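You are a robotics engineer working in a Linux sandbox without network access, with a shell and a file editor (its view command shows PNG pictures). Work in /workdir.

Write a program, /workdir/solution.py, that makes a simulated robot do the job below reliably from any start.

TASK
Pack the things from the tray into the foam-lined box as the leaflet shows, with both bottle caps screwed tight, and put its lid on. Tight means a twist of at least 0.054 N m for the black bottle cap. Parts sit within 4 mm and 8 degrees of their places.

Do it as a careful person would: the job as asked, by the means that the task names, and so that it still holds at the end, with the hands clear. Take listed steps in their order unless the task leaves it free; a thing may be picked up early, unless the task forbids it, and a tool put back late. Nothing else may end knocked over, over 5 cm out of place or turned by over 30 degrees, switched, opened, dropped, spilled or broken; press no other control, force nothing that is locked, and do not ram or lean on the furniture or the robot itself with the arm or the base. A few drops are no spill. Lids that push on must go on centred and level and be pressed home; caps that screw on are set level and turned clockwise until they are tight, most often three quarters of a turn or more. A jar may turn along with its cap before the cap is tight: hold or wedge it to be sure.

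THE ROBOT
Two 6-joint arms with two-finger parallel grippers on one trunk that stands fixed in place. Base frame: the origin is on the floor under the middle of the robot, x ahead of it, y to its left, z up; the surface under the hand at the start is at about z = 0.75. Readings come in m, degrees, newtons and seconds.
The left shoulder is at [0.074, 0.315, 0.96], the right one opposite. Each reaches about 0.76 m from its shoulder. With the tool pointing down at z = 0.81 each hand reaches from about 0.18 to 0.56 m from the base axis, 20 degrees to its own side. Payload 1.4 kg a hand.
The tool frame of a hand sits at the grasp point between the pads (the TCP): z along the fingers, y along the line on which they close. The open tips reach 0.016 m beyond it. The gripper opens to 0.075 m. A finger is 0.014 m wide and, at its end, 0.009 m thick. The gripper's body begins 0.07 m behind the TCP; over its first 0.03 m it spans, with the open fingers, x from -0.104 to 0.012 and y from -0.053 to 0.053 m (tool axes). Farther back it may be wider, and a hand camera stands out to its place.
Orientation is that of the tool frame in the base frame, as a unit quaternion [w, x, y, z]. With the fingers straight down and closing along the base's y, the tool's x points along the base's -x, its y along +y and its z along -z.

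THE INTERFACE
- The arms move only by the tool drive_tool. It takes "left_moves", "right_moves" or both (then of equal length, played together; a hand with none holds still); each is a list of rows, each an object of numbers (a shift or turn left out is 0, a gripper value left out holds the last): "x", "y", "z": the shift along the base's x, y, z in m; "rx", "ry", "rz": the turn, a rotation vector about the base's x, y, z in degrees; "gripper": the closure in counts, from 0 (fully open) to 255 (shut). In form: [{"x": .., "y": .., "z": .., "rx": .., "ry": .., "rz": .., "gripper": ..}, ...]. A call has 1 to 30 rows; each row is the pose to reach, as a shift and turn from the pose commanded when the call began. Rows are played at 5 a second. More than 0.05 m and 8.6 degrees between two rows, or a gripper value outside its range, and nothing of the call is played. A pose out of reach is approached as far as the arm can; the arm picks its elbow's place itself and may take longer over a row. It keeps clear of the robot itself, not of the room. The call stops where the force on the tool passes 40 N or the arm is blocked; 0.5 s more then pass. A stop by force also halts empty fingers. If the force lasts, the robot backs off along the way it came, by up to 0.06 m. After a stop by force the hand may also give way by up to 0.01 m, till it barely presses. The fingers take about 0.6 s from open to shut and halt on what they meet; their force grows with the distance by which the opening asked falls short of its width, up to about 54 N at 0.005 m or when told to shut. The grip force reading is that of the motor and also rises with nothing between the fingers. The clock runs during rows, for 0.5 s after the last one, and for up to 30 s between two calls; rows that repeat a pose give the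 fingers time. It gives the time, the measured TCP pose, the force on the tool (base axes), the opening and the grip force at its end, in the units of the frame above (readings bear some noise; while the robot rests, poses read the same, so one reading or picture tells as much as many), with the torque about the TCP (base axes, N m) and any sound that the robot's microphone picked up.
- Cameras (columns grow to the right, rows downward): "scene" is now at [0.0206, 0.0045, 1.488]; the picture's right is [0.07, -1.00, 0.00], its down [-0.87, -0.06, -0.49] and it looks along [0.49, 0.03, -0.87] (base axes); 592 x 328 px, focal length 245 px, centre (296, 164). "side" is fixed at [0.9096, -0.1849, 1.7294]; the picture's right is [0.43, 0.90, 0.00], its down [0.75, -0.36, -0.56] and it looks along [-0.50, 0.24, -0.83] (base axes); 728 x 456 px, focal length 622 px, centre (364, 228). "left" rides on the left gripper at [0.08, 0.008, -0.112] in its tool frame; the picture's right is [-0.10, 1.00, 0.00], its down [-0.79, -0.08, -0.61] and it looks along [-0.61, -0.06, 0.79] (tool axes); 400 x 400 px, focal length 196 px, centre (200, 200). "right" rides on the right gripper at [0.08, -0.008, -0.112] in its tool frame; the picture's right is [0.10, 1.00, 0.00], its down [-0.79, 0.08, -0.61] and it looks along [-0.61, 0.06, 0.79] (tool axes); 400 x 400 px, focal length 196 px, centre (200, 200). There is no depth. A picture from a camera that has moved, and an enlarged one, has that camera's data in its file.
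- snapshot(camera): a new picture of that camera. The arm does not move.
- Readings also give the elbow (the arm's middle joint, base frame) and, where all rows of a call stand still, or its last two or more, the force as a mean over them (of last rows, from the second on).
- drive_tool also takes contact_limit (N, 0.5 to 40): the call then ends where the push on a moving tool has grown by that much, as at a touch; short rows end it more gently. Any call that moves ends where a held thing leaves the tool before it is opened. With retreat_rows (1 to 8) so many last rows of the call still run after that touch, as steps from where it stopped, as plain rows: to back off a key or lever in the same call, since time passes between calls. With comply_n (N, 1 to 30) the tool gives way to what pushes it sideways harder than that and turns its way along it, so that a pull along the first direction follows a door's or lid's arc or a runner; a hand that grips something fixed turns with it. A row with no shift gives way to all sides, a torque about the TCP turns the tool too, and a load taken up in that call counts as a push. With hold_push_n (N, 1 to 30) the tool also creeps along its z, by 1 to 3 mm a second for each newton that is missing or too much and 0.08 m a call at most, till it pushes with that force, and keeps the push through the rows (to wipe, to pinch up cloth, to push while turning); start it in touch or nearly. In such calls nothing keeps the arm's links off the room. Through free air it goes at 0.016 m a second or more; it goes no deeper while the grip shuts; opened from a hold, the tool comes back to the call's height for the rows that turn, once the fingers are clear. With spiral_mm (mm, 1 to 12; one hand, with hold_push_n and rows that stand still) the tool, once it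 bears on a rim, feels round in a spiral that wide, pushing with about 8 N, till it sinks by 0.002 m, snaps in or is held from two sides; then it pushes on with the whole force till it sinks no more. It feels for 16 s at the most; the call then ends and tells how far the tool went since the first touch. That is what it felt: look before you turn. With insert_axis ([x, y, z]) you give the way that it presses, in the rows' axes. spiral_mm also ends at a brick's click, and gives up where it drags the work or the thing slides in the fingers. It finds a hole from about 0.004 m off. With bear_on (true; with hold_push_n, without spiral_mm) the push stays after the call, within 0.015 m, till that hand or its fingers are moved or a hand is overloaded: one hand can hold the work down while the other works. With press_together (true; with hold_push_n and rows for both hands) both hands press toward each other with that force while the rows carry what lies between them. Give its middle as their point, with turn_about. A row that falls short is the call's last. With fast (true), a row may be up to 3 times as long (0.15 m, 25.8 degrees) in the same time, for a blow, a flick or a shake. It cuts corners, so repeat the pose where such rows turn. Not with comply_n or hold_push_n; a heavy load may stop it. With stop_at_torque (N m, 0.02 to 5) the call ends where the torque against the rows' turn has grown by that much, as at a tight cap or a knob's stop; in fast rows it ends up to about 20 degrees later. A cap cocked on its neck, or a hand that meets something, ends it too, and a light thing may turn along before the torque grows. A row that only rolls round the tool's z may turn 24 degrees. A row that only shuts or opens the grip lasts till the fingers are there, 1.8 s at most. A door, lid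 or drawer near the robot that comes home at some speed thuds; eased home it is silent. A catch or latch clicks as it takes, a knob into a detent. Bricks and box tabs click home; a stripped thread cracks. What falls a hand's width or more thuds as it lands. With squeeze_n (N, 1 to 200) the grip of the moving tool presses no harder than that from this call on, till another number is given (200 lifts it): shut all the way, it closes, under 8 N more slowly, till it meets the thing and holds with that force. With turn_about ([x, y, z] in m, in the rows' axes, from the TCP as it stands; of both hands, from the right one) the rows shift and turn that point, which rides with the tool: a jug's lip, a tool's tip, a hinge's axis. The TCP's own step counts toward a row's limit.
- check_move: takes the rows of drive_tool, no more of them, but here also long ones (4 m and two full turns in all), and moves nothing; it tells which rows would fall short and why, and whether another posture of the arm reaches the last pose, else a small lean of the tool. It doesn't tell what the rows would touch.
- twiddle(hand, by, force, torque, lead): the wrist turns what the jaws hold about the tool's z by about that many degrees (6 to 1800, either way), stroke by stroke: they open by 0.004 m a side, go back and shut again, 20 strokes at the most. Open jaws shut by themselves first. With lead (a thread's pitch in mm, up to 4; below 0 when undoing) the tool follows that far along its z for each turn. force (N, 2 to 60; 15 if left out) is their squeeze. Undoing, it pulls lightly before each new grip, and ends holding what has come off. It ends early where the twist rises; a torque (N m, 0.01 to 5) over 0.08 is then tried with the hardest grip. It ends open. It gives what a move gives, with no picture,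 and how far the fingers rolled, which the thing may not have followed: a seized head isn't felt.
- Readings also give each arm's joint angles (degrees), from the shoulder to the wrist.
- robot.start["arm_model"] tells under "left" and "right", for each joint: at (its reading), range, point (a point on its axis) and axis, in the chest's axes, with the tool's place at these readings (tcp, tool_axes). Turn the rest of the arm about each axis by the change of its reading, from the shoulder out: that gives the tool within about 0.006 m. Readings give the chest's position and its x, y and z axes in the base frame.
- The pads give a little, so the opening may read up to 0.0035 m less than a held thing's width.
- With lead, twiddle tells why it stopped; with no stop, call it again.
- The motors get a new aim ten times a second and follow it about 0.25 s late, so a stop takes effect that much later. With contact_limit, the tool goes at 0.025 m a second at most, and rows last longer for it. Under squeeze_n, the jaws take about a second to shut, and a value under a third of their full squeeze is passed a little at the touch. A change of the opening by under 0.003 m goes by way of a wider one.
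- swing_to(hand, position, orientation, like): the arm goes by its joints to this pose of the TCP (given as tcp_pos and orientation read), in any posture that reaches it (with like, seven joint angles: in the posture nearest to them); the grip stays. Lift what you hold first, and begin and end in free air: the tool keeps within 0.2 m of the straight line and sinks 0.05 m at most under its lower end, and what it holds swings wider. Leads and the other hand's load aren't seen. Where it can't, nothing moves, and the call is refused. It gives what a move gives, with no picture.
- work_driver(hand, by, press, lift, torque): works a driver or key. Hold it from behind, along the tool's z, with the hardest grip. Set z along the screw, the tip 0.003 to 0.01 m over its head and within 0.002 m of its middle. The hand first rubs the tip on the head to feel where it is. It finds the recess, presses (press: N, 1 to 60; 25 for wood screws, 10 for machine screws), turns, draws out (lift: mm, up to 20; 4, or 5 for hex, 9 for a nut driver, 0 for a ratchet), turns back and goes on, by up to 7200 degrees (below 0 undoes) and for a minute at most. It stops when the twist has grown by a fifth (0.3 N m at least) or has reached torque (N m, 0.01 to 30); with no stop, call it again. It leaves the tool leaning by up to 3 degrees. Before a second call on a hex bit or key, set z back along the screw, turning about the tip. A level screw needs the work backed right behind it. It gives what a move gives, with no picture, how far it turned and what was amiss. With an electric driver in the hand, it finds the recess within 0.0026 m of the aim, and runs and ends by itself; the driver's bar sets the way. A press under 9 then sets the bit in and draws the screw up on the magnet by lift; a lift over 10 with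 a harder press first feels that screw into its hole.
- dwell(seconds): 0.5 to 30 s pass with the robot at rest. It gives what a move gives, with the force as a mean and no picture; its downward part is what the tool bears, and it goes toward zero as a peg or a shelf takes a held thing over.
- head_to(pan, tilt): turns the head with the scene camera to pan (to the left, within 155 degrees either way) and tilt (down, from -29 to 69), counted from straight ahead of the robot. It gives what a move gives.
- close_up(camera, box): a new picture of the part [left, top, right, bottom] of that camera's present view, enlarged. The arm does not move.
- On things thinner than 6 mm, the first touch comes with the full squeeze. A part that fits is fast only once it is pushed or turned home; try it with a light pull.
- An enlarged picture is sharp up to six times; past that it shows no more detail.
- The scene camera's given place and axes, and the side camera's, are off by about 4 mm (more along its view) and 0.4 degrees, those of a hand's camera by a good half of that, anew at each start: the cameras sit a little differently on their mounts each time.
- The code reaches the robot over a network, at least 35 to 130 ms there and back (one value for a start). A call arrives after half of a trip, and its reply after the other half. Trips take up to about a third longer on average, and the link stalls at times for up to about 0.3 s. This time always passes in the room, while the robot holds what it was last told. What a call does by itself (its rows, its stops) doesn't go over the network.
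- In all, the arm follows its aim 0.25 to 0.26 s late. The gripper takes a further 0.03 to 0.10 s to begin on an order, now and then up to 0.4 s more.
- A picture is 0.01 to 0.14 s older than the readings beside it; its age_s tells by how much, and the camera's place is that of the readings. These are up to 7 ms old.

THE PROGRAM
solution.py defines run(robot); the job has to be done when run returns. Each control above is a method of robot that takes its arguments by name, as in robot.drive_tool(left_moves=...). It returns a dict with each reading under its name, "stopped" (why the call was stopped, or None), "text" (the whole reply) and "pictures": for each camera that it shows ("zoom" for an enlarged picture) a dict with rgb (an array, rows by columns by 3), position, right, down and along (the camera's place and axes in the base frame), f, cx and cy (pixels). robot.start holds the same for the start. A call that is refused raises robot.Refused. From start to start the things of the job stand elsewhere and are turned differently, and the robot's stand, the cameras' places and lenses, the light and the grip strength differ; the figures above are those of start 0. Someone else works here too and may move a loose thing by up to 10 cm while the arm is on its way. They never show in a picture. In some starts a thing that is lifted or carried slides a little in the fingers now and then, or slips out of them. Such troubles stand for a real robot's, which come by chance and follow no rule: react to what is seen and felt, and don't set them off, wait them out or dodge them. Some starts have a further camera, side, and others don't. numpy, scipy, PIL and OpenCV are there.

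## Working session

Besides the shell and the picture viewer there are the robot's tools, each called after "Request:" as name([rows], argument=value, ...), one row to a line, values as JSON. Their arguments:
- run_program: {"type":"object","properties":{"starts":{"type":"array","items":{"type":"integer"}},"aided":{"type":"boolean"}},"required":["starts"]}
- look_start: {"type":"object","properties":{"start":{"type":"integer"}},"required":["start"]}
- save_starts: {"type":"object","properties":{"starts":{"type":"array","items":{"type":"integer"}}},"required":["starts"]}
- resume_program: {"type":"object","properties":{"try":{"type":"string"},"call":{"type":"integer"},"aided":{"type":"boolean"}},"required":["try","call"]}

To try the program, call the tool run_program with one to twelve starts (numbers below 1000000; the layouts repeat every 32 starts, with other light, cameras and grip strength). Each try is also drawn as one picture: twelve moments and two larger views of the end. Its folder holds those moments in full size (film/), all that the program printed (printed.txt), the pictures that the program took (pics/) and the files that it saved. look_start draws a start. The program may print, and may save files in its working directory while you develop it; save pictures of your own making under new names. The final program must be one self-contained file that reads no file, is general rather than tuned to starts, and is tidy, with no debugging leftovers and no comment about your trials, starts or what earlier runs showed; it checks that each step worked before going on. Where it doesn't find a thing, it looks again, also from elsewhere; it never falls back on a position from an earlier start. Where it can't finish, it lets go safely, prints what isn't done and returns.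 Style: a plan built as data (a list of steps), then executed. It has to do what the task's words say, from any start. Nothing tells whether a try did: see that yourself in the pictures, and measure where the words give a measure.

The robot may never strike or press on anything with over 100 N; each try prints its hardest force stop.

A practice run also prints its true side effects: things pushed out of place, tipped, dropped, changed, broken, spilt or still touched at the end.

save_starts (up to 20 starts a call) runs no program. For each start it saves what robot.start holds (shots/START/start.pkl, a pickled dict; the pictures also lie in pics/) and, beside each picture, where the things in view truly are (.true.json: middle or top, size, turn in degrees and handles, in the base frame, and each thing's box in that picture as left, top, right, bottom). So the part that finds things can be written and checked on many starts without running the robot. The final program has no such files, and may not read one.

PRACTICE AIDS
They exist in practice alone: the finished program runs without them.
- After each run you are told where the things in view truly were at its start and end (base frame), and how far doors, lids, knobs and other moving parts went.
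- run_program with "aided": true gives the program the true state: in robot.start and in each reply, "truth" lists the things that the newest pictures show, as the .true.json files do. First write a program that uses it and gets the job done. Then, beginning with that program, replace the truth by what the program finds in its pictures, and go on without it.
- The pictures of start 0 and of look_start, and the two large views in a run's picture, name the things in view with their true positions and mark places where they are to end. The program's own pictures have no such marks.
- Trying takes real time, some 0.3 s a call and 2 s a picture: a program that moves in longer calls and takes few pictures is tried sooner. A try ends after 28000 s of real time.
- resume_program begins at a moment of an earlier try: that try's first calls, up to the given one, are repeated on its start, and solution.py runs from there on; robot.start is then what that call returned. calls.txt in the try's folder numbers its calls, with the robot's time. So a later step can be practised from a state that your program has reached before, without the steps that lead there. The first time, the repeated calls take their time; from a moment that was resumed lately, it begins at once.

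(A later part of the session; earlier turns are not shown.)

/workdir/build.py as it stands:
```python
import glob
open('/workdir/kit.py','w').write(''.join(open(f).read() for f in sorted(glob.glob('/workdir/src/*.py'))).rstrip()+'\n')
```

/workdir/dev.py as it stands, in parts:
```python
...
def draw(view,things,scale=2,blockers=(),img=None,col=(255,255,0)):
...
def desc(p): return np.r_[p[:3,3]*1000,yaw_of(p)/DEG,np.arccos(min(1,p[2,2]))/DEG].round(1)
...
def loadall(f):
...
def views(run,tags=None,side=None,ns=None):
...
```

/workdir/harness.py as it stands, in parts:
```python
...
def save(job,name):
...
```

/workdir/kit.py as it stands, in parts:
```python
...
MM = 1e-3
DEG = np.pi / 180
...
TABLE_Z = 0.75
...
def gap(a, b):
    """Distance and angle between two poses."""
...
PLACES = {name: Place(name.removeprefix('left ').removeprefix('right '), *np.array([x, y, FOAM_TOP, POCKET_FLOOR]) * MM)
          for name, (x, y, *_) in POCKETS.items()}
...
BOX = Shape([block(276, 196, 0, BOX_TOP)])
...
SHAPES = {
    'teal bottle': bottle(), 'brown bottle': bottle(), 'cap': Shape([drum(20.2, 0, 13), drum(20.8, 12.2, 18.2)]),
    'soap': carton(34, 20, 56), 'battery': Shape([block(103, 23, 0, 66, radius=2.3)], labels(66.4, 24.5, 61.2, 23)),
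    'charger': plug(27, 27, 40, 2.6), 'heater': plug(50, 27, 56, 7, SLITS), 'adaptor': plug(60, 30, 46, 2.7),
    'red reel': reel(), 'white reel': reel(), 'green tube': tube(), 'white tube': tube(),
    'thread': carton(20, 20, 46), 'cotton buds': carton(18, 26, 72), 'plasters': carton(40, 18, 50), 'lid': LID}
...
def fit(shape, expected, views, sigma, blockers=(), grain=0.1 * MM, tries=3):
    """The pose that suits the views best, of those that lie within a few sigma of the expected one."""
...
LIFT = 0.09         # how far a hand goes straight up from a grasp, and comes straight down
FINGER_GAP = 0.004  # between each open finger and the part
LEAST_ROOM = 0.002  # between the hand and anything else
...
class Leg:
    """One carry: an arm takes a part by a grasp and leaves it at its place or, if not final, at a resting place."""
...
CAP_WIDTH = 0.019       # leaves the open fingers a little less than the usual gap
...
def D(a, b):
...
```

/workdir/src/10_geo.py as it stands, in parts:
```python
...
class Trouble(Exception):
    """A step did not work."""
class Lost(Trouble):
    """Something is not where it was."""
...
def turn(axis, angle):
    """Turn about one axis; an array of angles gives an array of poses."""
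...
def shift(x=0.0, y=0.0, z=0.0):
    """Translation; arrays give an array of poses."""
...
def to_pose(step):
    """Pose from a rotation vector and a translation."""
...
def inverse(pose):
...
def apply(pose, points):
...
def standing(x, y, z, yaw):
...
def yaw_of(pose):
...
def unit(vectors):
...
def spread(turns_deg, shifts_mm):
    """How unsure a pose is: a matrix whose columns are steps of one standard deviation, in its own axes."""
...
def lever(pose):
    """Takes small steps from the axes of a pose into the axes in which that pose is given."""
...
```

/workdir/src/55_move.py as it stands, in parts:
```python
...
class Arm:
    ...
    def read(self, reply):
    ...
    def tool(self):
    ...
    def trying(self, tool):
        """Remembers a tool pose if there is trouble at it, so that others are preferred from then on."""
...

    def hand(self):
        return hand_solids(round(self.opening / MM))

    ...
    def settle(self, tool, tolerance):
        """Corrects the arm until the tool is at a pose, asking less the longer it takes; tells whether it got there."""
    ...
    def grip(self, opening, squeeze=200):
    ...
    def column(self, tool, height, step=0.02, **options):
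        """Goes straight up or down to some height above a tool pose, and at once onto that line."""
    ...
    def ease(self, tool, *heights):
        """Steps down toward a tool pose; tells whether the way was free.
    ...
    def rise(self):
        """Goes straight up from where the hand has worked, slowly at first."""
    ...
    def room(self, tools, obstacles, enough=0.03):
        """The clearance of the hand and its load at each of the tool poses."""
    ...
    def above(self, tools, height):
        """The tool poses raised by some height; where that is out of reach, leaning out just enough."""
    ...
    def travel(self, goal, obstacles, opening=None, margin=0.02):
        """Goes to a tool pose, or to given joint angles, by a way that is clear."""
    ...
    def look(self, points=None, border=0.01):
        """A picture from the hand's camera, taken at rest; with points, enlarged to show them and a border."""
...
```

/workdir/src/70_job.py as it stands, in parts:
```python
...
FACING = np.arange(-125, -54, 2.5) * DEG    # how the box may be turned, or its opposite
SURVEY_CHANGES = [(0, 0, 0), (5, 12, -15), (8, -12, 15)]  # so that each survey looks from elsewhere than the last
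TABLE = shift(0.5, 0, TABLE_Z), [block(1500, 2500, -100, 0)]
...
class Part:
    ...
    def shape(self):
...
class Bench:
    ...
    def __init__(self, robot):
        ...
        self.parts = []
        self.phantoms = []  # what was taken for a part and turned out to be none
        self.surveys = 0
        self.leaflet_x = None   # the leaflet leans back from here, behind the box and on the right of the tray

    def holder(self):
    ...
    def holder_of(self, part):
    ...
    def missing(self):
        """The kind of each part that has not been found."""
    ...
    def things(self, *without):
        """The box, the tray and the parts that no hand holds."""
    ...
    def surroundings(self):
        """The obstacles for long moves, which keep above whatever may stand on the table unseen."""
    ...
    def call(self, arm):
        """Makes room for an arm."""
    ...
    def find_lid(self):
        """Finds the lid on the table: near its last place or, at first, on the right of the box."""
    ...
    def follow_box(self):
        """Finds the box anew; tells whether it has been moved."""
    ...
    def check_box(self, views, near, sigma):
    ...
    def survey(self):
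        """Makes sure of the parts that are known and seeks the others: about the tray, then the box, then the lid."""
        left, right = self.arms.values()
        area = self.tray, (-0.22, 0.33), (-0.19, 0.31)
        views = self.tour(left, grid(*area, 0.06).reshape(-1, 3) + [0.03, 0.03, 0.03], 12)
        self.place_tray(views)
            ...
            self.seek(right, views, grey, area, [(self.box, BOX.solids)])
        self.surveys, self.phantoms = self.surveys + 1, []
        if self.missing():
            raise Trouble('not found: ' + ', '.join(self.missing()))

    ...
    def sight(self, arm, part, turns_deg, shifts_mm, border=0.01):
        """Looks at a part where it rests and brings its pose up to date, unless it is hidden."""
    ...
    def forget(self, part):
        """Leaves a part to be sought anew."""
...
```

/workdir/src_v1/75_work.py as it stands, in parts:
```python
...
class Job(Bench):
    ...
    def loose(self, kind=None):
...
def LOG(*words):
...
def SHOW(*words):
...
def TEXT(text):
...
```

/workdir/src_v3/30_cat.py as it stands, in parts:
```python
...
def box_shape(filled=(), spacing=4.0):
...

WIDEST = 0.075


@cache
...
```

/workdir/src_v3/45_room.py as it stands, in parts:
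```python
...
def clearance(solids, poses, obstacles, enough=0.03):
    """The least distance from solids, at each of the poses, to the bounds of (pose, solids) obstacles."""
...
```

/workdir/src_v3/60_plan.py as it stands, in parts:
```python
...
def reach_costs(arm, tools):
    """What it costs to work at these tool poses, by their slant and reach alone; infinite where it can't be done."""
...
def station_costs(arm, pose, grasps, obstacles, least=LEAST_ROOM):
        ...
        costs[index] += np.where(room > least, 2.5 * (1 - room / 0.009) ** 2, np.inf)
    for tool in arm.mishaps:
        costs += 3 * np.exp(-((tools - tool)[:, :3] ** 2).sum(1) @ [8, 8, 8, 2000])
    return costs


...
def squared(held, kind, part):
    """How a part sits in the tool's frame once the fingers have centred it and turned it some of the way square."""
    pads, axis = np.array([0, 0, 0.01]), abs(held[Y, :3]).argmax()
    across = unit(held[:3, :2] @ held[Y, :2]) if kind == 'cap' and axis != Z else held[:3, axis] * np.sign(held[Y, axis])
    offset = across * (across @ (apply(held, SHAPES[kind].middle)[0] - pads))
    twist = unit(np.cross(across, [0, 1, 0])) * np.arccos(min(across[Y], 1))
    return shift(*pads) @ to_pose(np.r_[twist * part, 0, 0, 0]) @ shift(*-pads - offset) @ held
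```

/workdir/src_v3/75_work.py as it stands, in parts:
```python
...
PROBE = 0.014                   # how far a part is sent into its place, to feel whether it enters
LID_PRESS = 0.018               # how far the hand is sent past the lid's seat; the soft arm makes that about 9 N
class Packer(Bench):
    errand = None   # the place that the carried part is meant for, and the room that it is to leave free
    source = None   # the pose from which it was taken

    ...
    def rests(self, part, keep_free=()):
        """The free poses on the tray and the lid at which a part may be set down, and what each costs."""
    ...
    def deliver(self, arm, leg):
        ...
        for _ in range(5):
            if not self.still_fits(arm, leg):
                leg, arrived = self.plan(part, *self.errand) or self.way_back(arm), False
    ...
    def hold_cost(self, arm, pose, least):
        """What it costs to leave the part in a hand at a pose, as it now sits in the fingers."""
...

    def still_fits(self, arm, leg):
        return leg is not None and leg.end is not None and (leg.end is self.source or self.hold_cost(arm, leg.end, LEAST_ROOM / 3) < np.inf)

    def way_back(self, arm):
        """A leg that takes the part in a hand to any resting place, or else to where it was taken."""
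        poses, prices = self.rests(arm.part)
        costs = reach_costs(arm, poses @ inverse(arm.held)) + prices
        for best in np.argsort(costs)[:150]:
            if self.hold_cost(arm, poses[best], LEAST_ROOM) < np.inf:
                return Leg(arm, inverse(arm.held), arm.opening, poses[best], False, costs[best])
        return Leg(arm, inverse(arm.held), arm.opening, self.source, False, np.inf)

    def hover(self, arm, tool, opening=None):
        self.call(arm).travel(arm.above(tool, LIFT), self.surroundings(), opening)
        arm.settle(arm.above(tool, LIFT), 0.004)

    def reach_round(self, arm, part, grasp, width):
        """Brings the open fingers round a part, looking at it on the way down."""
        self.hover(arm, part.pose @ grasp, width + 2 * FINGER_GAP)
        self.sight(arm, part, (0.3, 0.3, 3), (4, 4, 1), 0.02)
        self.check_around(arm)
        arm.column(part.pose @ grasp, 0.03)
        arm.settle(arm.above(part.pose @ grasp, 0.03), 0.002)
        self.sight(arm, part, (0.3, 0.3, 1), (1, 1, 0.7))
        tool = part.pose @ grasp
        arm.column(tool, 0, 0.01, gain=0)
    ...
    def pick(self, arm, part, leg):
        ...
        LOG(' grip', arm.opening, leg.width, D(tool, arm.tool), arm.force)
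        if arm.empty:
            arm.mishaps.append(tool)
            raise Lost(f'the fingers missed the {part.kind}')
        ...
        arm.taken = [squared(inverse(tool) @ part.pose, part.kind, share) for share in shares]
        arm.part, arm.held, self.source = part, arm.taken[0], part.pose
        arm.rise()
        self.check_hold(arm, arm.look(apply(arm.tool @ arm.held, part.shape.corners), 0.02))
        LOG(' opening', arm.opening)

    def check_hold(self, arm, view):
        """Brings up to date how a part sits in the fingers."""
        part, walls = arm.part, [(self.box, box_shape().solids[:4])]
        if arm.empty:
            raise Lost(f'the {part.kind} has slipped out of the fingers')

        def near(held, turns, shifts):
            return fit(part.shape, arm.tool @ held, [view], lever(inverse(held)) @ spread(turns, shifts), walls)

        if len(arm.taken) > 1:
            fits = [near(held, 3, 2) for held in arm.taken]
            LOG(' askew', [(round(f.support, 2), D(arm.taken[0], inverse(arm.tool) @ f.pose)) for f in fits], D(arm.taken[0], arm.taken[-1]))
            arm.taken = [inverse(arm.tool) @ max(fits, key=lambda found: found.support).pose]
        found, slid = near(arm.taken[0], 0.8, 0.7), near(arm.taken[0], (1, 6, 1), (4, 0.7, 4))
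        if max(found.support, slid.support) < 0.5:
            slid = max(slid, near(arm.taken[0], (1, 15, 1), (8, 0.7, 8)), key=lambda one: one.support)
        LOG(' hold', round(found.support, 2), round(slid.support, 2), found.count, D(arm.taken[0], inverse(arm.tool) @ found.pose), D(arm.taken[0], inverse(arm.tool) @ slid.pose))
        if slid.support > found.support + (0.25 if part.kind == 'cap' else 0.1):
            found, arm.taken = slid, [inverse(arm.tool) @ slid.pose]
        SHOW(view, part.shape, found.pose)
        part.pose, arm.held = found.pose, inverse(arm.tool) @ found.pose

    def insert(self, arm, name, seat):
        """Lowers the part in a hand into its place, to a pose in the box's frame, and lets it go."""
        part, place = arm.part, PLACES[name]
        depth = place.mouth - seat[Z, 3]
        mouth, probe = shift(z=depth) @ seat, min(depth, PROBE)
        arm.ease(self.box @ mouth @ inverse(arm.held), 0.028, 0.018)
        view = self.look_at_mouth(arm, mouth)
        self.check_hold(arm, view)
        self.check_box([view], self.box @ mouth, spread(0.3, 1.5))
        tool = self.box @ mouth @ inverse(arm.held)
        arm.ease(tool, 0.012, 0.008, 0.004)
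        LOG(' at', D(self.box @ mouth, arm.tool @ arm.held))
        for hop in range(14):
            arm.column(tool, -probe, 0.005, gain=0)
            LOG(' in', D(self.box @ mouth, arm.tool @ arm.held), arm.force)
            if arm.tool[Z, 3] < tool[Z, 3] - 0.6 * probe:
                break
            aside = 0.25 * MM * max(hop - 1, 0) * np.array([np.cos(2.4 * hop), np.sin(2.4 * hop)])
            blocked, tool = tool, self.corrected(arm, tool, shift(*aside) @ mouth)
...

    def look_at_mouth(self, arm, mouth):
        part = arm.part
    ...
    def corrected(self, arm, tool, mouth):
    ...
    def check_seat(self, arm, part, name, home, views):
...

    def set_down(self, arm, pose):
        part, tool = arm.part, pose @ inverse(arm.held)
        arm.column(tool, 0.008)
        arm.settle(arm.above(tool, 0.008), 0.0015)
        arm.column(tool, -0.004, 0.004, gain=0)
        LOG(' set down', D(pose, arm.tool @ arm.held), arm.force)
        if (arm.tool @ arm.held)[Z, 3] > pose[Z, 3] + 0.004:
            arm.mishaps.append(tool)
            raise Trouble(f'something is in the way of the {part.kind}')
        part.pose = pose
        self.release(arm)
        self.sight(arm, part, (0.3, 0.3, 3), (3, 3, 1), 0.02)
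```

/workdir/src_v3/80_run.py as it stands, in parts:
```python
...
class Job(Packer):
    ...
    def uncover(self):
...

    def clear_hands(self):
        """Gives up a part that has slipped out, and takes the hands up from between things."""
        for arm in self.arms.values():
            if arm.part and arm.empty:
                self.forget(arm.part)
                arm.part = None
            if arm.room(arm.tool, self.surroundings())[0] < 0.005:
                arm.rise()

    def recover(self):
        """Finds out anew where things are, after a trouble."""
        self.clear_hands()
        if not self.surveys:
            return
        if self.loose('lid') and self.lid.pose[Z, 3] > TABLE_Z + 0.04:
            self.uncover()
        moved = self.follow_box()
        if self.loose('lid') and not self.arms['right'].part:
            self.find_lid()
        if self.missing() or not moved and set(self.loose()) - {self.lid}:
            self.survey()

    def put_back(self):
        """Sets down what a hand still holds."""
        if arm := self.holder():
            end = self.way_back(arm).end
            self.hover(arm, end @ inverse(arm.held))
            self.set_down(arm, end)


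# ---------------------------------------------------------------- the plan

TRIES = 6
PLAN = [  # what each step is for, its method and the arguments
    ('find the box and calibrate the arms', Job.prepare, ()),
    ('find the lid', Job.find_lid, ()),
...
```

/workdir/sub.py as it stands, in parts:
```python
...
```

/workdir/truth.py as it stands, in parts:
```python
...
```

```bash
cd /workdir; cat > t70.py <<'E'
"""wide in-hand search, offline"""
from dev import *
import re
def cases(run):
    L=open(f'runs/{run}/log.txt').read().split('\n');ns={int(l[1:].split()[0]):l for l in L if '  hold ' in l}
    F=loadall(f'runs/{run}/fits.pkl');box=None;out=[];seen=set()
    V={v.n:v for v in views(run,ns=set(ns))}
    for n,kind,pose in F:
        if kind=='box': box=pose
        elif n in ns and n not in seen and n in V:
            seen.add(n);out.append((n,kind,pose,box,V[n],ns[n]))
    return out
def fallen(held,tool,shape):
    pads=shift(z=0.01);down=unit(-tool[Z,:3]*[1,0,1]);out=[]
    for way in (0,0.012,0.024):
        slid=inverse(pads)@shift(*down*way)@held
        x,_,z=apply(slid,shape.middle)[0];hang=np.arctan2(z*down[X]-x*down[Z],x*down[X]+z*down[Z])
        out+=[pads@turn(Y,np.sign(hang)*a)@slid for a in np.arange(0,abs(hang)+5*DEG,20*DEG)[:5]]
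    return out[1:]
if __name__=='__main__':
  for run in sys.argv[1:]:
    for n,kind,pose,box,v,line in cases(run):
        s=max(map(float,line.split('hold')[1].split()[:2]))
        if s>=.7: continue
        sh=SHAPES[kind];tool=v.d['tool'];held=inverse(tool)@pose;walls=[(box,box_shape().solids[:4])] if box is not None else []
        t0=time.process_time();G=fallen(held,tool,sh)
        R=[fit(sh,tool@h,[v],lever(inverse(h))@lever(shift(z=.01))@spread((1,7,1),(5,.7,5)),walls,tries=2) for h in G]
        b=max(R,key=lambda f:f.support)
        print(run[-3:],n,kind,'%.2f -> %.2f'%(s,b.support),b.count,len(G),D(shift(z=.01),inverse(tool)@b.pose@inverse(held)@shift(z=.01)),'%.1fs'%(time.process_time()-t0),'<<<<' if b.support>s+.1 else '',flush=True)
E
python t70.py 031_start109 031_start112 031_start107 > o1.txt 2>&1 & python t70.py 031_start108 031_start110 031_start111 031_start114 > o2.txt 2>&1; wait; cat o1.txt o2.txt
```

```text
109 131 brown bottle 0.68 -> 0.67 109 3 [-1.0 -0.1 1.4 | -0.1 0.9 -0.4] 0.1s 
109 133 brown bottle 0.66 -> 0.68 112 3 [-2.4 0.0 7.1 | -0.2 -1.2 -0.0] 0.1s 
109 136 brown bottle 0.58 -> 0.54 112 2 [-2.1 -0.0 7.2 | -0.2 -1.5 -0.1] 0.1s 
109 160 cap 0.69 -> 0.52 45 3 [-5.1 0.1 9.5 | -0.2 2.0 -0.0] 0.1s 
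109 252 cap 0.67 -> 0.80 17 2 [-6.0 -0.3 8.2 | 0.1 -1.9 0.0] 0.0s <<<<
109 517 battery 0.57 -> 0.81 117 2 [5.0 1.1 17.6 | -0.4 5.1 -0.4] 0.1s <<<<
109 520 battery 0.55 -> 0.63 146 2 [16.3 0.1 25.9 | -0.4 14.1 -0.4] 0.1s 
109 553 battery 0.56 -> 0.58 154 2 [18.7 -0.2 23.0 | -0.4 16.1 -0.5] 0.1s 
112 130 brown bottle 0.69 -> 0.63 119 2 [-2.3 -0.5 8.4 | 0.5 -1.8 -0.1] 0.1s 
112 213 cap 0.57 -> 0.53 43 4 [-1.2 0.0 2.1 | -0.0 -6.2 0.0] 0.1s 
112 220 cap 0.62 -> 0.53 68 4 [6.6 0.7 17.4 | -0.5 -3.9 0.3] 0.1s 
112 328 cap 0.64 -> 0.56 68 4 [5.3 -0.7 20.8 | 0.4 -2.3 -0.2] 0.1s 
112 624 white reel 0.68 -> 0.64 128 3 [0.6 0.1 1.5 | -0.4 16.3 -0.4] 0.1s 
112 652 white reel 0.68 -> 0.57 143 2 [2.5 -0.6 5.2 | 0.2 -1.6 -0.3] 0.1s 
107 162 cap 0.61 -> 0.59 40 5 [-2.8 0.3 5.8 | -0.2 -5.1 0.2] 0.1s 
107 168 cap 0.65 -> 0.65 40 5 [-1.4 0.2 2.7 | -0.1 -2.4 0.0] 0.1s 
107 237 cap 0.61 -> 0.54 41 3 [-2.3 -0.0 4.6 | -0.1 -1.4 0.0] 0.1s 
107 831 white reel 0.65 -> 0.63 182 2 [-1.0 0.1 1.7 | 0.1 1.0 0.1] 0.1s 
108 100 teal bottle 0.68 -> 0.63 153 2 [-3.0 -0.0 5.6 | -0.3 1.0 0.1] 0.1s 
108 154 cap 0.67 -> 0.53 46 2 [-2.6 -0.2 4.6 | -0.0 0.7 0.0] 0.1s 
108 236 cap 0.59 -> 0.31 64 3 [2.7 0.3 12.7 | -0.2 -1.8 0.0] 0.1s 
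108 242 cap 0.64 -> 0.44 43 3 [0.8 -0.1 1.2 | -0.0 15.2 0.0] 0.1s 
108 513 white reel 0.68 -> 0.68 129 2 [-0.1 -0.0 0.1 | -0.0 0.0 0.0] 0.1s 
108 718 plasters 0.69 -> 0.79 75 3 [-2.6 0.0 5.2 | -0.2 1.9 0.1] 0.1s <<<<
110 133 teal bottle 0.66 -> 0.59 144 3 [-1.5 0.1 3.4 | -0.1 -0.1 0.2] 0.1s 
110 212 brown bottle 0.68 -> 0.61 114 2 [-2.0 -0.5 3.8 | -0.0 1.1 -0.1] 0.1s 
110 217 brown bottle 0.63 -> 0.55 120 2 [-0.6 -0.4 10.6 | 0.6 -4.4 -0.3] 0.1s 
110 571 heater 0.67 -> 0.65 91 3 [-2.1 -0.4 3.5 | 0.2 0.4 -0.6] 0.1s 
110 604 red reel 0.66 -> 0.61 132 3 [8.2 0.2 8.2 | -0.3 24.8 0.0] 0.1s 
110 625 white reel 0.62 -> 0.61 129 2 [0.0 -0.0 -0.1 | -0.1 -0.1 -0.2] 0.1s 
110 628 white reel 0.68 -> 0.60 147 2 [3.4 0.0 4.4 | 0.0 3.0 -0.1] 0.1s 
110 631 white reel 0.65 -> 0.53 145 2 [4.5 0.1 4.1 | 0.1 3.7 0.3] 0.1s 
```

```bash
cd /workdir; cat > t71.py <<'E'
from t70 import *
def every(held,tool,shape):
    pads=shift(z=0.01);down=unit(-tool[Z,:3]*[1,0,1])
    return [pads@turn(Y,a*DEG)@inverse(pads)@shift(*down*way)@held for way in (0,.012,.024) for a in range(-80,81,20)]
if __name__=='__main__':
  I=[]
  for n,kind,pose,box,v,line in cases('031_start109'):
    if n in (514,515,516,517,520,553) or 500<n<517:
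        sh=SHAPES[kind];tool=v.d['tool'];held=inverse(tool)@pose;walls=[(box,box_shape().solids[:4])]
        R=[fit(sh,tool@h,[v],lever(inverse(h))@lever(shift(z=.01))@spread((1,7,1),(5,.7,5)),walls,tries=2) for h in every(held,tool,sh)]
        R.sort(key=lambda f:-f.support)
        print(n,line[:60],desc(pose),desc(held),[('%.2f'%b.support,b.count,D(shift(z=.01),inverse(tool)@b.pose@inverse(held)@shift(z=.01))) for b in R[:4]])
        I.append(cv2.resize(draw(v,[(sh,R[0].pose)],1,img=draw(v,[(sh,pose)],1,col=(255,0,0))),(600,600),interpolation=cv2.INTER_NEAREST))
  Image.fromarray(np.hstack(I)).save('v/a.png')
E
python t71.py
```

```text
517 [517 1001s 87c]  hold 0.53 0.57 118 [-0.0 1.3 -0.0 | 1.2 0.1 [461.3  21.8 862.5 -94.9   9.2] [  -0.1    0.5   53.9 -179.8  179.2] [('0.91', 82, '[-5.5 0.7 10.9 | -0.8 -18.6 0.0]'), ('0.86', 83, '[-1.2 0.5 3.0 | -0.7 -24.0 -0.0]'), ('0.85', 82, '[-3.7 0.7 19.1 | -1.0 -19.2 0.1]'), ('0.85', 80, '[-1.3 0.4 0.4 | -0.8 -39.4 0.3]')]
520 [520 1004s 87c]  hold 0.4 0.55 98 [-0.2 0.6 0.0 | 0.5 0.0 0. [465.8   9.6 819.1 -94.6  11.6] [   6.6    0.3   53.8 -179.8  173.3] [('0.88', 139, '[11.1 -0.0 14.3 | 0.9 31.6 -0.6]'), ('0.83', 144, '[12.9 0.1 13.2 | 0.9 30.6 -0.9]'), ('0.82', 139, '[12.9 0.0 13.2 | 1.0 30.7 -0.8]'), ('0.78', 145, '[12.9 -0.6 16.2 | 1.3 34.5 -0.2]')]
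553 [553 1076s 92c]  hold 0.51 0.56 101 [-0.1 -0.3 -0.0 | -0.2 0 [454.4  51.9 863.9 -89.2   4.1] [  6.7  -0.   53.8 179.5 173.3] [('0.83', 166, '[12.4 0.3 11.8 | 0.7 43.0 -0.4]'), ('0.82', 159, '[12.4 0.3 11.8 | 0.6 43.1 -0.4]'), ('0.79', 167, '[20.7 0.2 19.8 | -0.9 53.1 0.4]'), ('0.77', 110, '[4.8 -1.9 -3.9 | 1.3 -57.0 -1.4]')]
```

View /workdir/v/a.png

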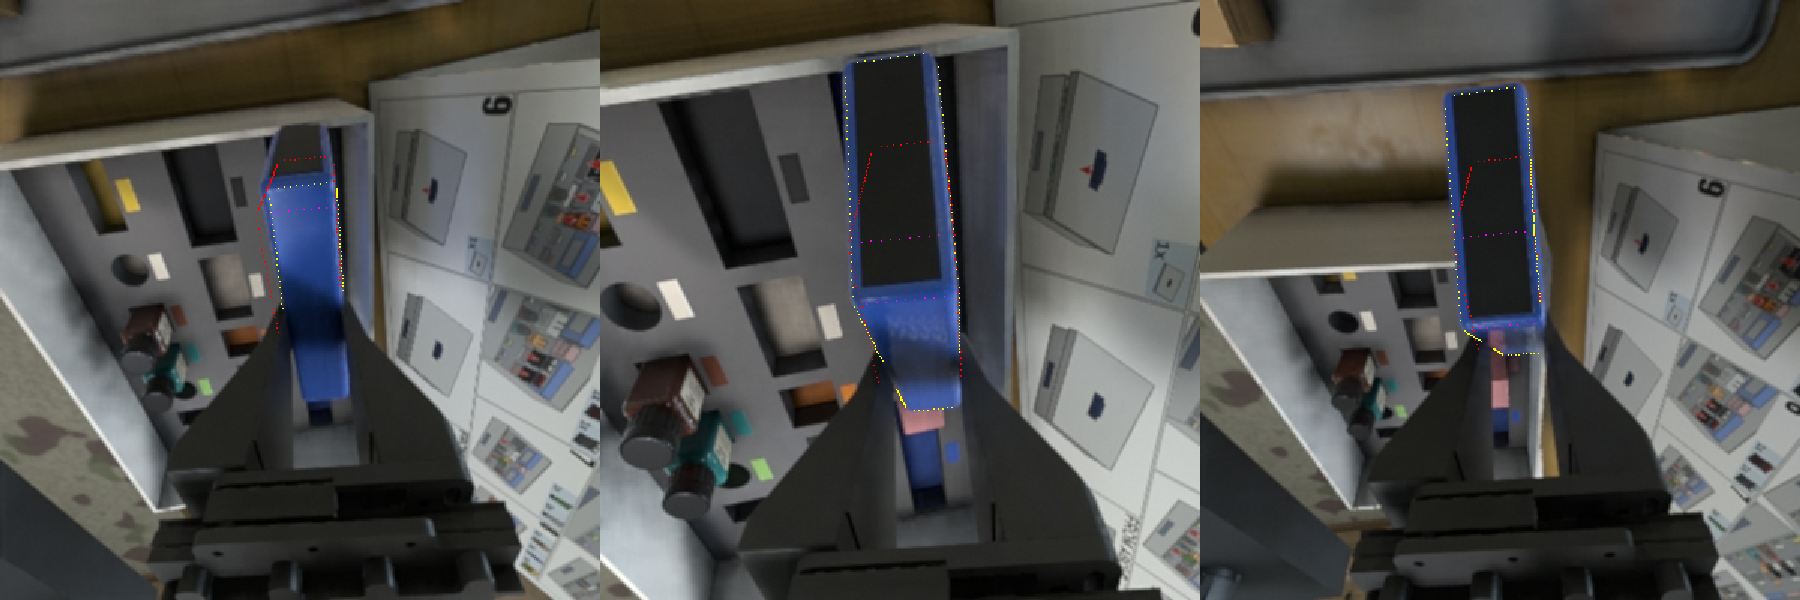

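```bash
cd /workdir; sed -i 's/G=fallen(held,tool,sh)/G=every(held,tool,sh)/; s/^if __name__/def every(held,tool,shape):\n    pads=shift(z=0.01);down=unit(-tool[Z,:3]*[1,0,1])\n    return [pads@turn(Y,a*DEG)@inverse(pads)@shift(*down*way)@held for way in (0,.012,.024) for a in range(-60,61,20)]\nif __name__/; s/b=max(R,key=lambda f:f.support)/b=max(R,key=lambda f:f.support*f.count\/(f.count+20))/' t70.py
python t70.py 031_start109 031_start112 031_start107 029_start106 030_start103 > o1.txt 2>&1 & python t70.py 031_start108 031_start110 031_start111 031_start114 $(cd runs; ls -d 029_start10[45] 028* 2>/dev/null) > o2.txt 2>&1; wait; cat o1.txt o2.txt
```

```text
109 131 brown bottle 0.68 -> 0.69 109 21 [-0.7 -0.1 0.0 | -0.2 1.4 0.1] 0.8s 
109 133 brown bottle 0.66 -> 0.69 109 21 [-2.4 -0.0 2.9 | -0.2 2.3 0.2] 0.6s 
109 136 brown bottle 0.58 -> 0.59 113 21 [-0.3 -0.2 0.2 | 0.3 0.6 -0.2] 0.8s 
109 160 cap 0.69 -> 0.70 45 21 [1.2 -0.1 -1.5 | 0.3 -1.1 0.0] 0.5s 
109 252 cap 0.67 -> 0.74 55 21 [-6.7 -0.3 8.7 | 0.1 9.8 -0.0] 0.4s 
109 517 battery 0.57 -> 0.84 134 21 [5.2 1.2 17.0 | -0.5 8.8 0.2] 0.6s <<<<
109 520 battery 0.55 -> 0.88 139 21 [11.1 -0.0 14.3 | 0.9 31.6 -0.6] 0.7s <<<<
109 553 battery 0.56 -> 0.83 166 21 [12.4 0.3 11.8 | 0.7 43.0 -0.4] 0.7s <<<<
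112 130 brown bottle 0.69 -> 0.69 116 21 [-0.3 0.1 0.3 | 0.2 0.5 -0.0] 0.8s 
112 213 cap 0.57 -> 0.60 42 21 [0.2 0.0 -0.6 | -0.0 -2.0 0.0] 0.6s 
112 220 cap 0.62 -> 0.64 51 21 [0.2 0.1 0.1 | -0.1 -5.2 0.0] 0.5s 
112 328 cap 0.64 -> 0.56 68 21 [5.3 -0.7 20.8 | 0.4 -2.3 -0.2] 0.5s 
112 624 white reel 0.68 -> 0.74 131 21 [0.9 0.1 2.6 | -0.5 14.6 -0.5] 0.9s 
112 652 white reel 0.68 -> 0.69 136 21 [2.4 -0.1 -3.1 | -0.0 0.9 -0.3] 0.8s 
107 162 cap 0.61 -> 0.60 40 21 [-0.7 0.1 1.5 | -0.2 -1.4 0.1] 0.6s 
107 168 cap 0.65 -> 0.65 40 21 [-1.4 0.2 2.7 | -0.1 -2.4 0.0] 0.5s 
107 237 cap 0.61 -> 0.69 29 21 [-4.8 -0.4 13.3 | 0.2 -53.9 0.1] 0.6s 
107 831 white reel 0.65 -> 0.65 184 21 [0.2 0.0 -0.3 | 0.1 -0.2 0.1] 1.1s 
Traceback (most recent call last):
  File "/workdir/t70.py", line 25, in <module>
    for n,kind,pose,box,v,line in cases(run):
                                  ~~~~~^^^^^
  File "/workdir/t70.py", line 6, in cases
    F=loadall(f'runs/{run}/fits.pkl');box=None;out=[];seen=set()
  File "/workdir/dev.py", line 58, in loadall
    with open(f,'rb') as h:
         ~~~~^^^^^^^^
FileNotFoundError: [Errno 2] No such file or directory: 'runs/030_start103/fits.pkl'
108 100 teal bottle 0.68 -> 0.70 165 21 [-0.1 0.1 0.1 | 0.2 0.0 -0.2] 0.9s 
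108 154 cap 0.67 -> 0.72 38 21 [-0.3 0.2 -0.6 | -0.0 -38.1 -0.0] 0.6s 
108 236 cap 0.59 -> 0.62 45 21 [-0.6 -0.1 0.9 | -0.1 -1.7 0.0] 0.6s 
108 242 cap 0.64 -> 0.64 41 21 [0.4 -0.0 -1.0 | -0.1 -2.3 0.0] 0.5s 
108 513 white reel 0.68 -> 0.68 129 21 [-0.1 -0.0 0.1 | -0.0 0.0 0.0] 0.9s 
108 718 plasters 0.69 -> 0.79 75 21 [-2.6 0.0 5.2 | -0.2 1.9 0.1] 0.6s <<<<
110 133 teal bottle 0.66 -> 0.65 137 21 [0.0 0.1 -2.4 | 0.3 -5.4 0.0] 1.0s 
110 212 brown bottle 0.68 -> 0.67 114 21 [1.1 0.1 -1.3 | -0.0 -1.4 0.2] 0.8s 
110 217 brown bottle 0.63 -> 0.66 116 21 [-1.5 -0.0 1.8 | 0.2 1.7 -0.1] 0.8s 
110 571 heater 0.67 -> 0.66 94 21 [-0.2 -0.0 0.3 | 0.0 0.1 -0.0] 0.7s 
110 604 red reel 0.66 -> 0.65 133 21 [3.6 0.2 -4.5 | 0.4 1.2 -0.4] 0.8s 
110 625 white reel 0.62 -> 0.61 129 21 [0.0 -0.0 -0.1 | -0.1 -0.1 -0.2] 0.9s 
110 628 white reel 0.68 -> 0.69 129 21 [0.0 0.0 1.6 | -0.2 -1.6 -0.6] 0.7s 
110 631 white reel 0.65 -> 0.66 135 21 [0.6 0.1 -1.2 | 0.0 -0.3 -0.2] 0.8s 
Traceback (most recent call last):
  File "/workdir/t70.py", line 25, in <module>
    for n,kind,pose,box,v,line in cases(run):
                                  ~~~~~^^^^^
  File "/workdir/t70.py", line 6, in cases
    F=loadall(f'runs/{run}/fits.pkl');box=None;out=[];seen=set()
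  File "/workdir/dev.py", line 58, in loadall
    with open(f,'rb') as h:
         ~~~~^^^^^^^^
FileNotFoundError: [Errno 2] No such file or directory: 'runs/028_start96/fits.pkl'
```

```bash
cd /workdir; python - <<'E'
from sub import *
between(75,"    def check_hold(","    def look_at_mouth",'''    def check_hold(self, arm, view):
        """Brings up to date how a part sits in the fingers. The more it has moved, the clearer that has to show."""
        part, walls, pads = arm.part, [(self.box, box_shape().solids[:4])], shift(*PADS)
        if arm.empty:
            raise Lost(f'the {part.kind} has slipped out of the fingers')

        def best(holds, turns, shifts):
            fits = [fit(part.shape, arm.tool @ held, [view], lever(inverse(held) @ pads) @ spread(turns, shifts), walls)
                    for held in holds]
            return max(fits, key=lambda one: one.support * one.count / (one.count + 20))

        if len(arm.taken) > 1:
            arm.taken = [inverse(arm.tool) @ best(arm.taken, 3, 2).pose]
        found, down = best(arm.taken, 0.8, 0.7), unit(arm.tool[Z, :3] * [-1, 0, -1])
        slid = arm.taken
        swung = [pads @ turn(Y, angle * DEG) @ inverse(pads) @ shift(*down * way) @ arm.taken[0]
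                 for way in (0, 0.012, 0.024) for angle in range(-60, 61, 20)]
        for holds, below, gain in ((slid, 1, 0.1), (swung, 0.7, 0.15)):
            if found.support < below:
                moved = best(holds, (1, 6.5, 1), (4.5, 0.7, 4.5))
                LOG(' hold', round(found.support, 2), round(moved.support, 2), found.count, D(arm.taken[0], inverse(arm.tool) @ found.pose), D(arm.taken[0], inverse(arm.tool) @ moved.pose), len(holds))
                if moved.support > found.support + (0.25 if part.kind == 'cap' else gain):
                    found, arm.taken = moved, [inverse(arm.tool) @ moved.pose]
        SHOW(view, part.shape, found.pose)
        part.pose, arm.held = found.pose, inverse(arm.tool) @ found.pose

    def look_at_hold(self, arm):
        self.check_hold(arm, arm.look(apply(arm.tool @ arm.held, arm.part.shape.corners), 0.03))

    def enter(self, arm, mouth, probe):
        """Gets the part in a hand some way past the mouth of its place; gives the tool's pose at that mouth."""
        if not arm.ease(self.box @ mouth @ inverse(arm.held), 0.028, 0.018):
            raise Trouble(f'something is in the way of the {arm.part.kind}')
        view = self.look_at_mouth(arm, mouth)
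        self.check_hold(arm, view)
        self.check_box([view], self.box @ mouth, spread(0.3, 1.5))
        tool = self.box @ mouth @ inverse(arm.held)
        if gap(tool, arm.tool)[1] > 12 * DEG:
            raise Trouble(f'the {arm.part.kind} has turned in the fingers')
        arm.ease(tool, 0.012, 0.008, 0.004)
        LOG(' at', D(self.box @ mouth, arm.tool @ arm.held))
        for hop in range(10):
            arm.column(tool, -probe, 0.005, gain=0)
            LOG(' in', D(self.box @ mouth, arm.tool @ arm.held), arm.force)
            if arm.tool[Z, 3] < tool[Z, 3] - 0.6 * probe:
                return tool
            aside = 0.3 * MM * max(hop - 1, 0) * np.array([np.cos(2.4 * hop), np.sin(2.4 * hop)])
            blocked, tool = tool, self.corrected(arm, tool, shift(*aside) @ mouth)
            arm.column(blocked, 0.016, gain=0)
            arm.column(tool, 0.006, 0.004, gain=0)
        raise Trouble(f'the {arm.part.kind} does not go into its place')

    def insert(self, arm, name, seat):
        """Lowers the part in a hand into its place, to a pose in the box's frame, and lets it go."""
        part, place = arm.part, PLACES[name]
        depth = place.mouth - seat[Z, 3]
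        with arm.trying(self.box @ seat @ inverse(arm.held)):
            tool = self.enter(arm, shift(z=depth) @ seat, min(depth, PROBE))
        if part is self.lid:
            arm.column(tool, -depth - LID_PRESS, 0.004, gain=0)
            LOG(' pressed', D(self.box @ seat, arm.tool @ arm.held), arm.force, TEXT(arm.text))
        if depth > PROBE:
            arm.column(tool, -depth, 0.004, gain=0)
            LOG(' down to', D(self.box @ seat, arm.tool @ arm.held), arm.force)
        part.pose = arm.tool @ arm.held
        self.release(arm)
        view = arm.look(part.corners, 0.03)
        self.check_box([view], part.pose, spread(0.4, (2.5, 2.5, 1.5)))
        self.check_seat(arm, part, name, standing(*seat[:2, 3], place.floor, yaw_of(seat)), [view])

''')
between(75,"    def set_down(",None,'''    def set_down(self, arm, pose):
        """Lets the part in a hand go where it comes to rest, at a pose or a little above it."""
        part, tool = arm.part, pose @ inverse(arm.held)
        if arm.ease(tool, 0.028, 0.016, 0.008):
            arm.column(tool, -0.005, 0.004, gain=0)
        LOG(' set down', D(pose, arm.tool @ arm.held), arm.force)
        if arm.tool[Z, 3] > tool[Z, 3] + 0.04:
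            arm.mishaps.append(tool)
            raise Trouble(f'something is in the way of the {part.kind}')
        part.pose = pose
        self.release(arm)
        self.sight(arm, part, (0.3, 0.3, 3), (3, 3, 1), 0.02)


''')
between(75,"    def still_fits(","    def reach_round",'''    def still_fits(self, arm, leg):
        return leg.end is not None and (leg.cost == np.inf or self.hold_cost(arm, leg.end, LEAST_ROOM / 3) < np.inf)

    def way_back(self, arm):
        """A leg that takes the part in a hand to where it was taken, or else to any resting place.

        If the hand can set it square on none of these, it goes back as it hangs.
        """
        part, (source, tool) = arm.part, self.source
        poses, prices = self.rests(part)
        ends = poses[np.argsort(reach_costs(arm, poses @ inverse(arm.held)) + prices)[:150]]
        outside = clearance(part.shape.solids, source, [(self.box, BOX.solids)])[0] > 0
        for end in [source, *ends] if outside else ends:
            if self.hold_cost(arm, end, LEAST_ROOM / 3) < np.inf:
                return Leg(arm, inverse(arm.held), arm.opening, end, False, 0)
        sunk = np.ptp(apply(np.array([source, tool @ arm.held]), part.shape.corners)[..., Z].min(1))
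        return Leg(arm, inverse(arm.held), arm.opening, shift(z=sunk) @ tool @ arm.held, False, np.inf)

    def hover(self, arm, tool, opening=None):
        with arm.trying(tool):
            self.call(arm).travel(arm.above(tool, LIFT), self.surroundings(), opening)
            if not arm.settle(arm.above(tool, LIFT), 0.004):
                raise Trouble(f'the {arm.side} hand does not get where it is sent')

''')
sub(75,"    source = None   # the pose from which it was taken","    source = None   # its pose when it was taken, and that of the tool")
sub(75,"arm.part, arm.held, self.source = part, arm.taken[0], part.pose","arm.part, arm.held, self.source = part, arm.taken[0], (part.pose, tool)")
sub(75,"        self.check_hold(arm, arm.look(apply(arm.tool @ arm.held, part.shape.corners), 0.02))\n","        self.look_at_hold(arm)\n")
sub(75,"            if not self.still_fits(arm, leg):","            if leg is None or not self.still_fits(arm, leg):")
sub(60,"    pads, axis = np.array([0, 0, 0.01]), abs(held[Y, :3]).argmax()\n","    axis = abs(held[Y, :3]).argmax()\n")
sub(60,"SHAPES[kind].middle)[0] - pads))","SHAPES[kind].middle)[0] - PADS))")
sub(60,"return shift(*pads) @ to_pose(np.r_[twist * part, 0, 0, 0]) @ shift(*-pads - offset) @ held","return shift(*PADS) @ to_pose(np.r_[twist * part, 0, 0, 0]) @ shift(*-PADS - offset) @ held")
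sub(30,"WIDEST = 0.075\n","WIDEST = 0.075\nPADS = np.array([0, 0, 0.01])   # where the fingers bear on a part, in the tool's frame\n")
sub(80,"""        if arm.empty:
            cap.place = None""","""        if abs(arm.opening - cap.shape.size[X]) > 0.005:
            arm.grip(CAP_WIDTH + 2 * FINGER_GAP)
            cap.place = None""")
between(80,"    def clear_hands(","# ---------------------------------------------------------------- the plan",'''    def clear_hands(self):
        """Gives up a part that has slipped out, and takes the hands up from between things."""
        for arm in self.arms.values():
            if arm.part and arm.empty:
                self.forget(arm.part)
                arm.grip(2 * FINGER_GAP)
                arm.part = None
            if arm.room(arm.tool, self.surroundings())[0] < 0.005:
                arm.rise()

    def put_back(self):
        """Sets down what a hand still holds."""
        if arm := self.holder():
            self.look_at_hold(arm)
            end = self.way_back(arm).end
            self.hover(arm, end @ inverse(arm.held))
            self.set_down(arm, end)

    def recover(self):
        """Finds out anew where things are, after a trouble."""
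        self.clear_hands()
        if not self.surveys:
            return
        if not self.holder_of(self.lid):
            self.put_back()
        if self.loose('lid') and self.lid.pose[Z, 3] > TABLE_Z + 0.04:
            self.uncover()
        moved = self.follow_box()
        if self.loose('lid'):
            self.find_lid()
        if self.missing() or not moved and set(self.loose()) - {self.lid}:
            self.survey()


''')
sub(80,"TRIES = 6","TRIES = 8")
sub(70,"""        left, right = self.arms.values()
        area = self.tray,""","""        left, right = self.arms.values()
        self.surveys += 1
        area = self.tray,""")
sub(70,"        self.surveys, self.phantoms = self.surveys + 1, []\n","        self.phantoms = []\n")
sub(70,"SURVEY_CHANGES = [(0, 0, 0), (5, 12, -15), (8, -12, 15)]","SURVEY_CHANGES = [(8, -12, 15), (0, 0, 0), (5, 12, -15)]")
E
python build.py; grep -n "source" t13.py t17.py; grep -n "def rests" -A12 src/75_work.py | head -5
```

```text
t13.py:21:                arm=leg.arm;arm.part=part;arm.held=squared(inverse(leg.grasp),part.kind,1);arm.opening=leg.width;job.source=part.pose
32:    def rests(self, part, keep_free=()):
33-        """The free poses on the tray and the lid at which a part may be set down, and what each costs."""
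34-        if part is self.lid:
35-            return self.lid_place[None], np.zeros(1)
36-        others = [other.body for other in self.parts if other not in (part, self.lid)]
```

```bash
cd /workdir; python - <<'E'
from sub import *
sub(75,'''        view = self.look_at_mouth(arm, mouth)
        self.check_hold(arm, view)
        self.check_box([view], self.box @ mouth, spread(0.3, 1.5))
        tool = self.box @ mouth @ inverse(arm.held)
        if gap(tool, arm.tool)[1] > 12 * DEG:
            raise Trouble(f'the {arm.part.kind} has turned in the fingers')
''','''        view, before = self.look_at_mouth(arm, mouth), arm.held
        self.check_hold(arm, view)
        if np.greater(gap(before, arm.held), (0.014, 9 * DEG)).any():
            raise Trouble(f'the {arm.part.kind} has moved in the fingers')
        self.check_box([view], self.box @ mouth, spread(0.3, 1.5))
        tool = self.box @ mouth @ inverse(arm.held)
''')
sub(75,"            if self.hold_cost(arm, end, LEAST_ROOM / 3) < np.inf:\n                return Leg","            if arm.shyness(end @ inverse(arm.held)) < 1 and self.hold_cost(arm, end, LEAST_ROOM / 3) < np.inf:\n                return Leg")
sub(60,'''    for tool in arm.mishaps:
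        costs += 3 * np.exp(-((tools - tool)[:, :3] ** 2).sum(1) @ [8, 8, 8, 2000])
    return costs
''','''    return costs + arm.shyness(tools)
''')
sub(55,'''    def hand(self):
''','''    def shyness(self, tools):
        """What tool poses cost for being like those at which there was trouble."""
        return sum(3 * np.exp(-((tools - tool)[..., :3, :] ** 2).sum(-2) @ [8, 8, 8, 2000]) for tool in self.mishaps)

    def hand(self):
''')
sub(75,"""        slid = arm.taken
        swung""","""        swung""")
sub(75,"((slid, 1, 0.1), (swung, 0.7, 0.15))","((arm.taken, 1, 0.1), (swung, 0.7, 0.15))")
E
python build.py; sed -i 's/job.source=part.pose/job.source=(part.pose,t)/' t13.py
grep -h "heater" runs/031_start110/log.txt | cut -c1-200; grep -h "seek heater\|confirm" runs/031*/log.txt runs/029*/log.txt | cut -c1-150; cat sf.py
```

```text
[83 178s 26c] seek heater True 0.78 [0.513 0.279 0.755] 1.0
[83 178s 45c] seek heater False 0.78 [0.513 0.279 0.755] 1.0
[90 223s 46c] confirm heater 0.48 603 [0.6 -0.3 -0.2 | 0.1 -0.4 1.8]
[90 223s 60c] seek heater False 0.66 [0.567 0.559 0.776] -0.0
[97 253s 60c] confirm heater 0.17 689 [0.2 -3.4 -2.2 | 4.9 0.3 0.7]
[120 305s 67c] seek heater True 0.71 [ 0.483 -0.045  0.75 ] 1.0
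[120 305s 72c] seek heater False 0.82 [0.575 0.058 0.775] -0.0
[153 360s 76c]  around heater 0.24 0.16 63
[153 360s 76c] TROUBLE pack the bottles Lost('the heater is not where it was') check_around:1620<reach_round:1798<pick:1810<pack:1739<attempt:2128
[196 464s 86c] seek heater True 0.89 [0.513 0.279 0.755] 1.0
[557 996s 116c] heater heater left final cost 2.1 slant 15 tilt -0 [-2.588  0.    46.659] [0. 1. 0.]
[586 1034s 117c]  seated heater 0.84 0.8 125 [0.5 0.1 0.2 | -0.5 0.1 0.4] [1.9 0.1 1.6 | -0.6 -1.8 0.4]
[900 1512s 146c]  inspect heater 0.73 807 [-0.0 0.9 0.2 | 0.1 -0.2 0.5]
[83 175s 26c] seek heater True 1.0 [0.706 0.136 0.751] 1.0
[83 176s 24c] seek heater True 0.91 [0.617 0.166 0.75 ] 1.0
[81 170s 30c] seek heater True 0.8 [0.515 0.266 0.754] 1.0
[88 216s 44c] confirm brown bottle 0.63 402 [0.7 0.3 -0.8 | 0.3 0.3 -1.7]
[83 178s 26c] seek heater True 0.78 [0.513 0.279 0.755] 1.0
[83 178s 45c] seek heater False 0.78 [0.513 0.279 0.755] 1.0
[90 223s 46c] confirm heater 0.48 603 [0.6 -0.3 -0.2 | 0.1 -0.4 1.8]
[90 223s 60c] seek heater False 0.66 [0.567 0.559 0.776] -0.0
[97 253s 60c] confirm heater 0.17 689 [0.2 -3.4 -2.2 | 4.9 0.3 0.7]
[120 305s 67c] seek heater True 0.71 [ 0.483 -0.045  0.75 ] 1.0
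[120 305s 72c] seek heater False 0.82 [0.575 0.058 0.775] -0.0
[196 464s 86c] seek heater True 0.89 [0.513 0.279 0.755] 1.0
[84 182s 27c] seek heater True 1.02 [0.506 0.268 0.754] 1.0
[83 178s 26c] seek heater True 0.9 [0.568 0.335 0.754] 1.0
[855 1683s 287c] confirm green tube 0.48 294 [-3.6 -0.2 1.1 | -0.2 0.3 0.0]
[1070 2401s 521c] confirm green tube 0.4 185 [1.3 -0.3 1.4 | 0.3 -2.4 -0.1]
[88 185s 24c] seek heater True 0.94 [0.614 0.263 0.75 ] 1.0
[82 177s 24c] seek heater True 1.0 [0.504 0.256 0.754] 1.0
[83 150s 28c] seek heater True 0.84 [0.72  0.279 0.75 ] 1.0
[90 191s 40c] confirm teal bottle 0.45 402 [2.3 -0.8 0.3 | -0.2 -1.2 6.7]
[97 216s 51c] confirm red reel 0.5 281 [0.1 0.4 0.0 | -0.7 -0.0 0.7]
[104 237s 58c] confirm soap 0.38 307 [2.3 1.5 0.3 | 0.5 -0.1 3.6]
[111 258s 64c] confirm thread 0.45 228 [-0.9 0.3 -0.5 | 0.4 0.7 -1.1]
[118 282s 73c] confirm brown bottle 0.68 400 [-1.2 -0.4 0.4 | 0.3 0.6 -3.2]
[125 308s 84c] confirm white tube 0.47 448 [1.5 -0.1 0.7 | 0.7 0.7 -3.9]
[132 339s 101c] confirm soap 0.2 335 [-0.2 -0.0 1.9 | 6.4 -0.0 1.1]
[139 361s 108c] confirm thread 0.23 275 [-0.2 -1.2 -1.2 | 0.8 -0.0 -0.2]
[146 388s 121c] confirm white tube 0.3 371 [0.3 1.5 -1.2 | 3.1 -0.0 0.4]
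[173 475s 154c] confirm soap 0.36 367 [4.4 -0.7 2.4 | -0.0 0.5 -2.1]
[179 496s 162c] confirm thread 0.23 262 [-6.7 -0.9 1.2 | -0.1 0.5 -0.1]
[186 519s 171c] confirm white tube 0.34 245 [-0.7 0.5 0.5 | -0.2 1.4 0.0]
[193 555s 192c] confirm soap 0.35 372 [-0.2 -0.4 3.2 | -0.4 -0.2 0.1]
[199 576s 199c] confirm thread 0.3 302 [0.1 -3.7 3.7 | -1.8 0.2 0.8]
[208 601s 209c] confirm white tube 0.38 305 [-1.2 -1.1 0.4 | -1.2 -0.4 0.0]
[234 682s 259c] confirm white tube 0.32 372 [-1.8 -1.9 -0.1 | -0.1 -0.0 -0.2]
[241 727s 298c] confirm white tube 0.37 353 [0.7 -0.5 1.5 | 1.1 0.3 0.2]
[310 900s 331c] confirm battery 0.71 918 [1.1 7.7 -0.9 | -0.2 0.1 -0.1]
[317 922s 339c] confirm soap 0.35 325 [4.0 5.6 -0.0 | -0.3 0.6 -0.2]
[324 946s 349c] confirm white tube 0.49 375 [0.3 7.9 -0.4 | -1.4 -0.3 7.8]
[330 978s 368c] confirm white tube 0.26 397 [-2.2 1.4 -0.1 | -0.8 -0.2 0.1]
[357 1062s 394c] confirm white tube 0.21 266 [2.8 0.2 4.2 | 0.1 2.8 -0.2]
[364 1094s 412c] confirm white tube 0.25 292 [0.3 3.6 -0.0 | -0.3 0.0 0.2]
[390 1180s 443c] confirm white tube 0.3 355 [-0.2 -0.3 2.6 | 0.0 3.0 -0.3]
[397 1216s 465c] confirm white tube 0.28 375 [4.7 -2.8 -0.1 | 0.6 0.4 -4.4]
[741 1896s 545c] confirm battery 0.64 889 [0.0 7.8 -0.3 | -0.3 -0.1 -0.1]
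[748 1918s 553c] confirm soap 0.36 291 [4.6 5.1 0.2 | 0.0 0.6 0.9]
[775 1999s 576c] confirm soap 0.32 328 [0.5 0.7 -3.7 | 1.0 0.0 -0.8]
[888 2278s 632c] confirm thread 0.5 206 [-5.5 3.1 -0.0 | 0.3 0.1 -0.7]
[895 2299s 639c] confirm cap 0.69 120 [0.4 0.7 -0.1 | 0.3 -0.2 0.4]
[80 138s 22c] seek heater True 0.99 [0.654 0.324 0.75 ] 1.0
[87 165s 27c] confirm cap 0.17 86 [-0.4 3.6 -0.1 | -0.2 -0.0 -0.0]
[81 143s 23c] seek heater True 1.02 [0.662 0.106 0.75 ] 1.0
[81 139s 23c] seek heater True 0.92 [0.516 0.171 0.754] 1.0
"""sf.py run n0 n1 [size]: the program's pictures with their fits drawn in"""
from dev import *
run=sys.argv[1];run=[d for d in sorted(os.listdir('runs')) if d.startswith(run)][0]
ns=set()
for a in sys.argv[2].split(','):
    a=list(map(int,a.split('-')));ns|=set(range(a[0],a[-1]+1))
size=int(sys.argv[3]) if len(sys.argv)>3 else 400
F=loadall(f'runs/{run}/fits.pkl');ims=[];lab=[];B=box_shape()
for v in views(run,ns=ns):
    k=size/v.rgb.shape[1];im=cv2.resize(v.rgb,(size,size),interpolation=cv2.INTER_AREA if k<1 else cv2.INTER_CUBIC)
    for n,kind,pose in F:
        if n==v.n:
            sh=B if kind=='box' else SHAPES[kind];p,a,w=visible_edges(sh,pose,v)
            for u in (v.project(apply(pose,p)) if len(p) else []):
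                x,y=((u+.5)*k).astype(int);im[y:y+1+(size>450),x:x+1+(size>450)]=(0,255,255) if kind=='box' else (255,255,0)
    ims.append(im);lab.append(f'{v.n} {v.tag}')
mont(ims,min(len(ims),1600//size),'v/a.png',lab)
```

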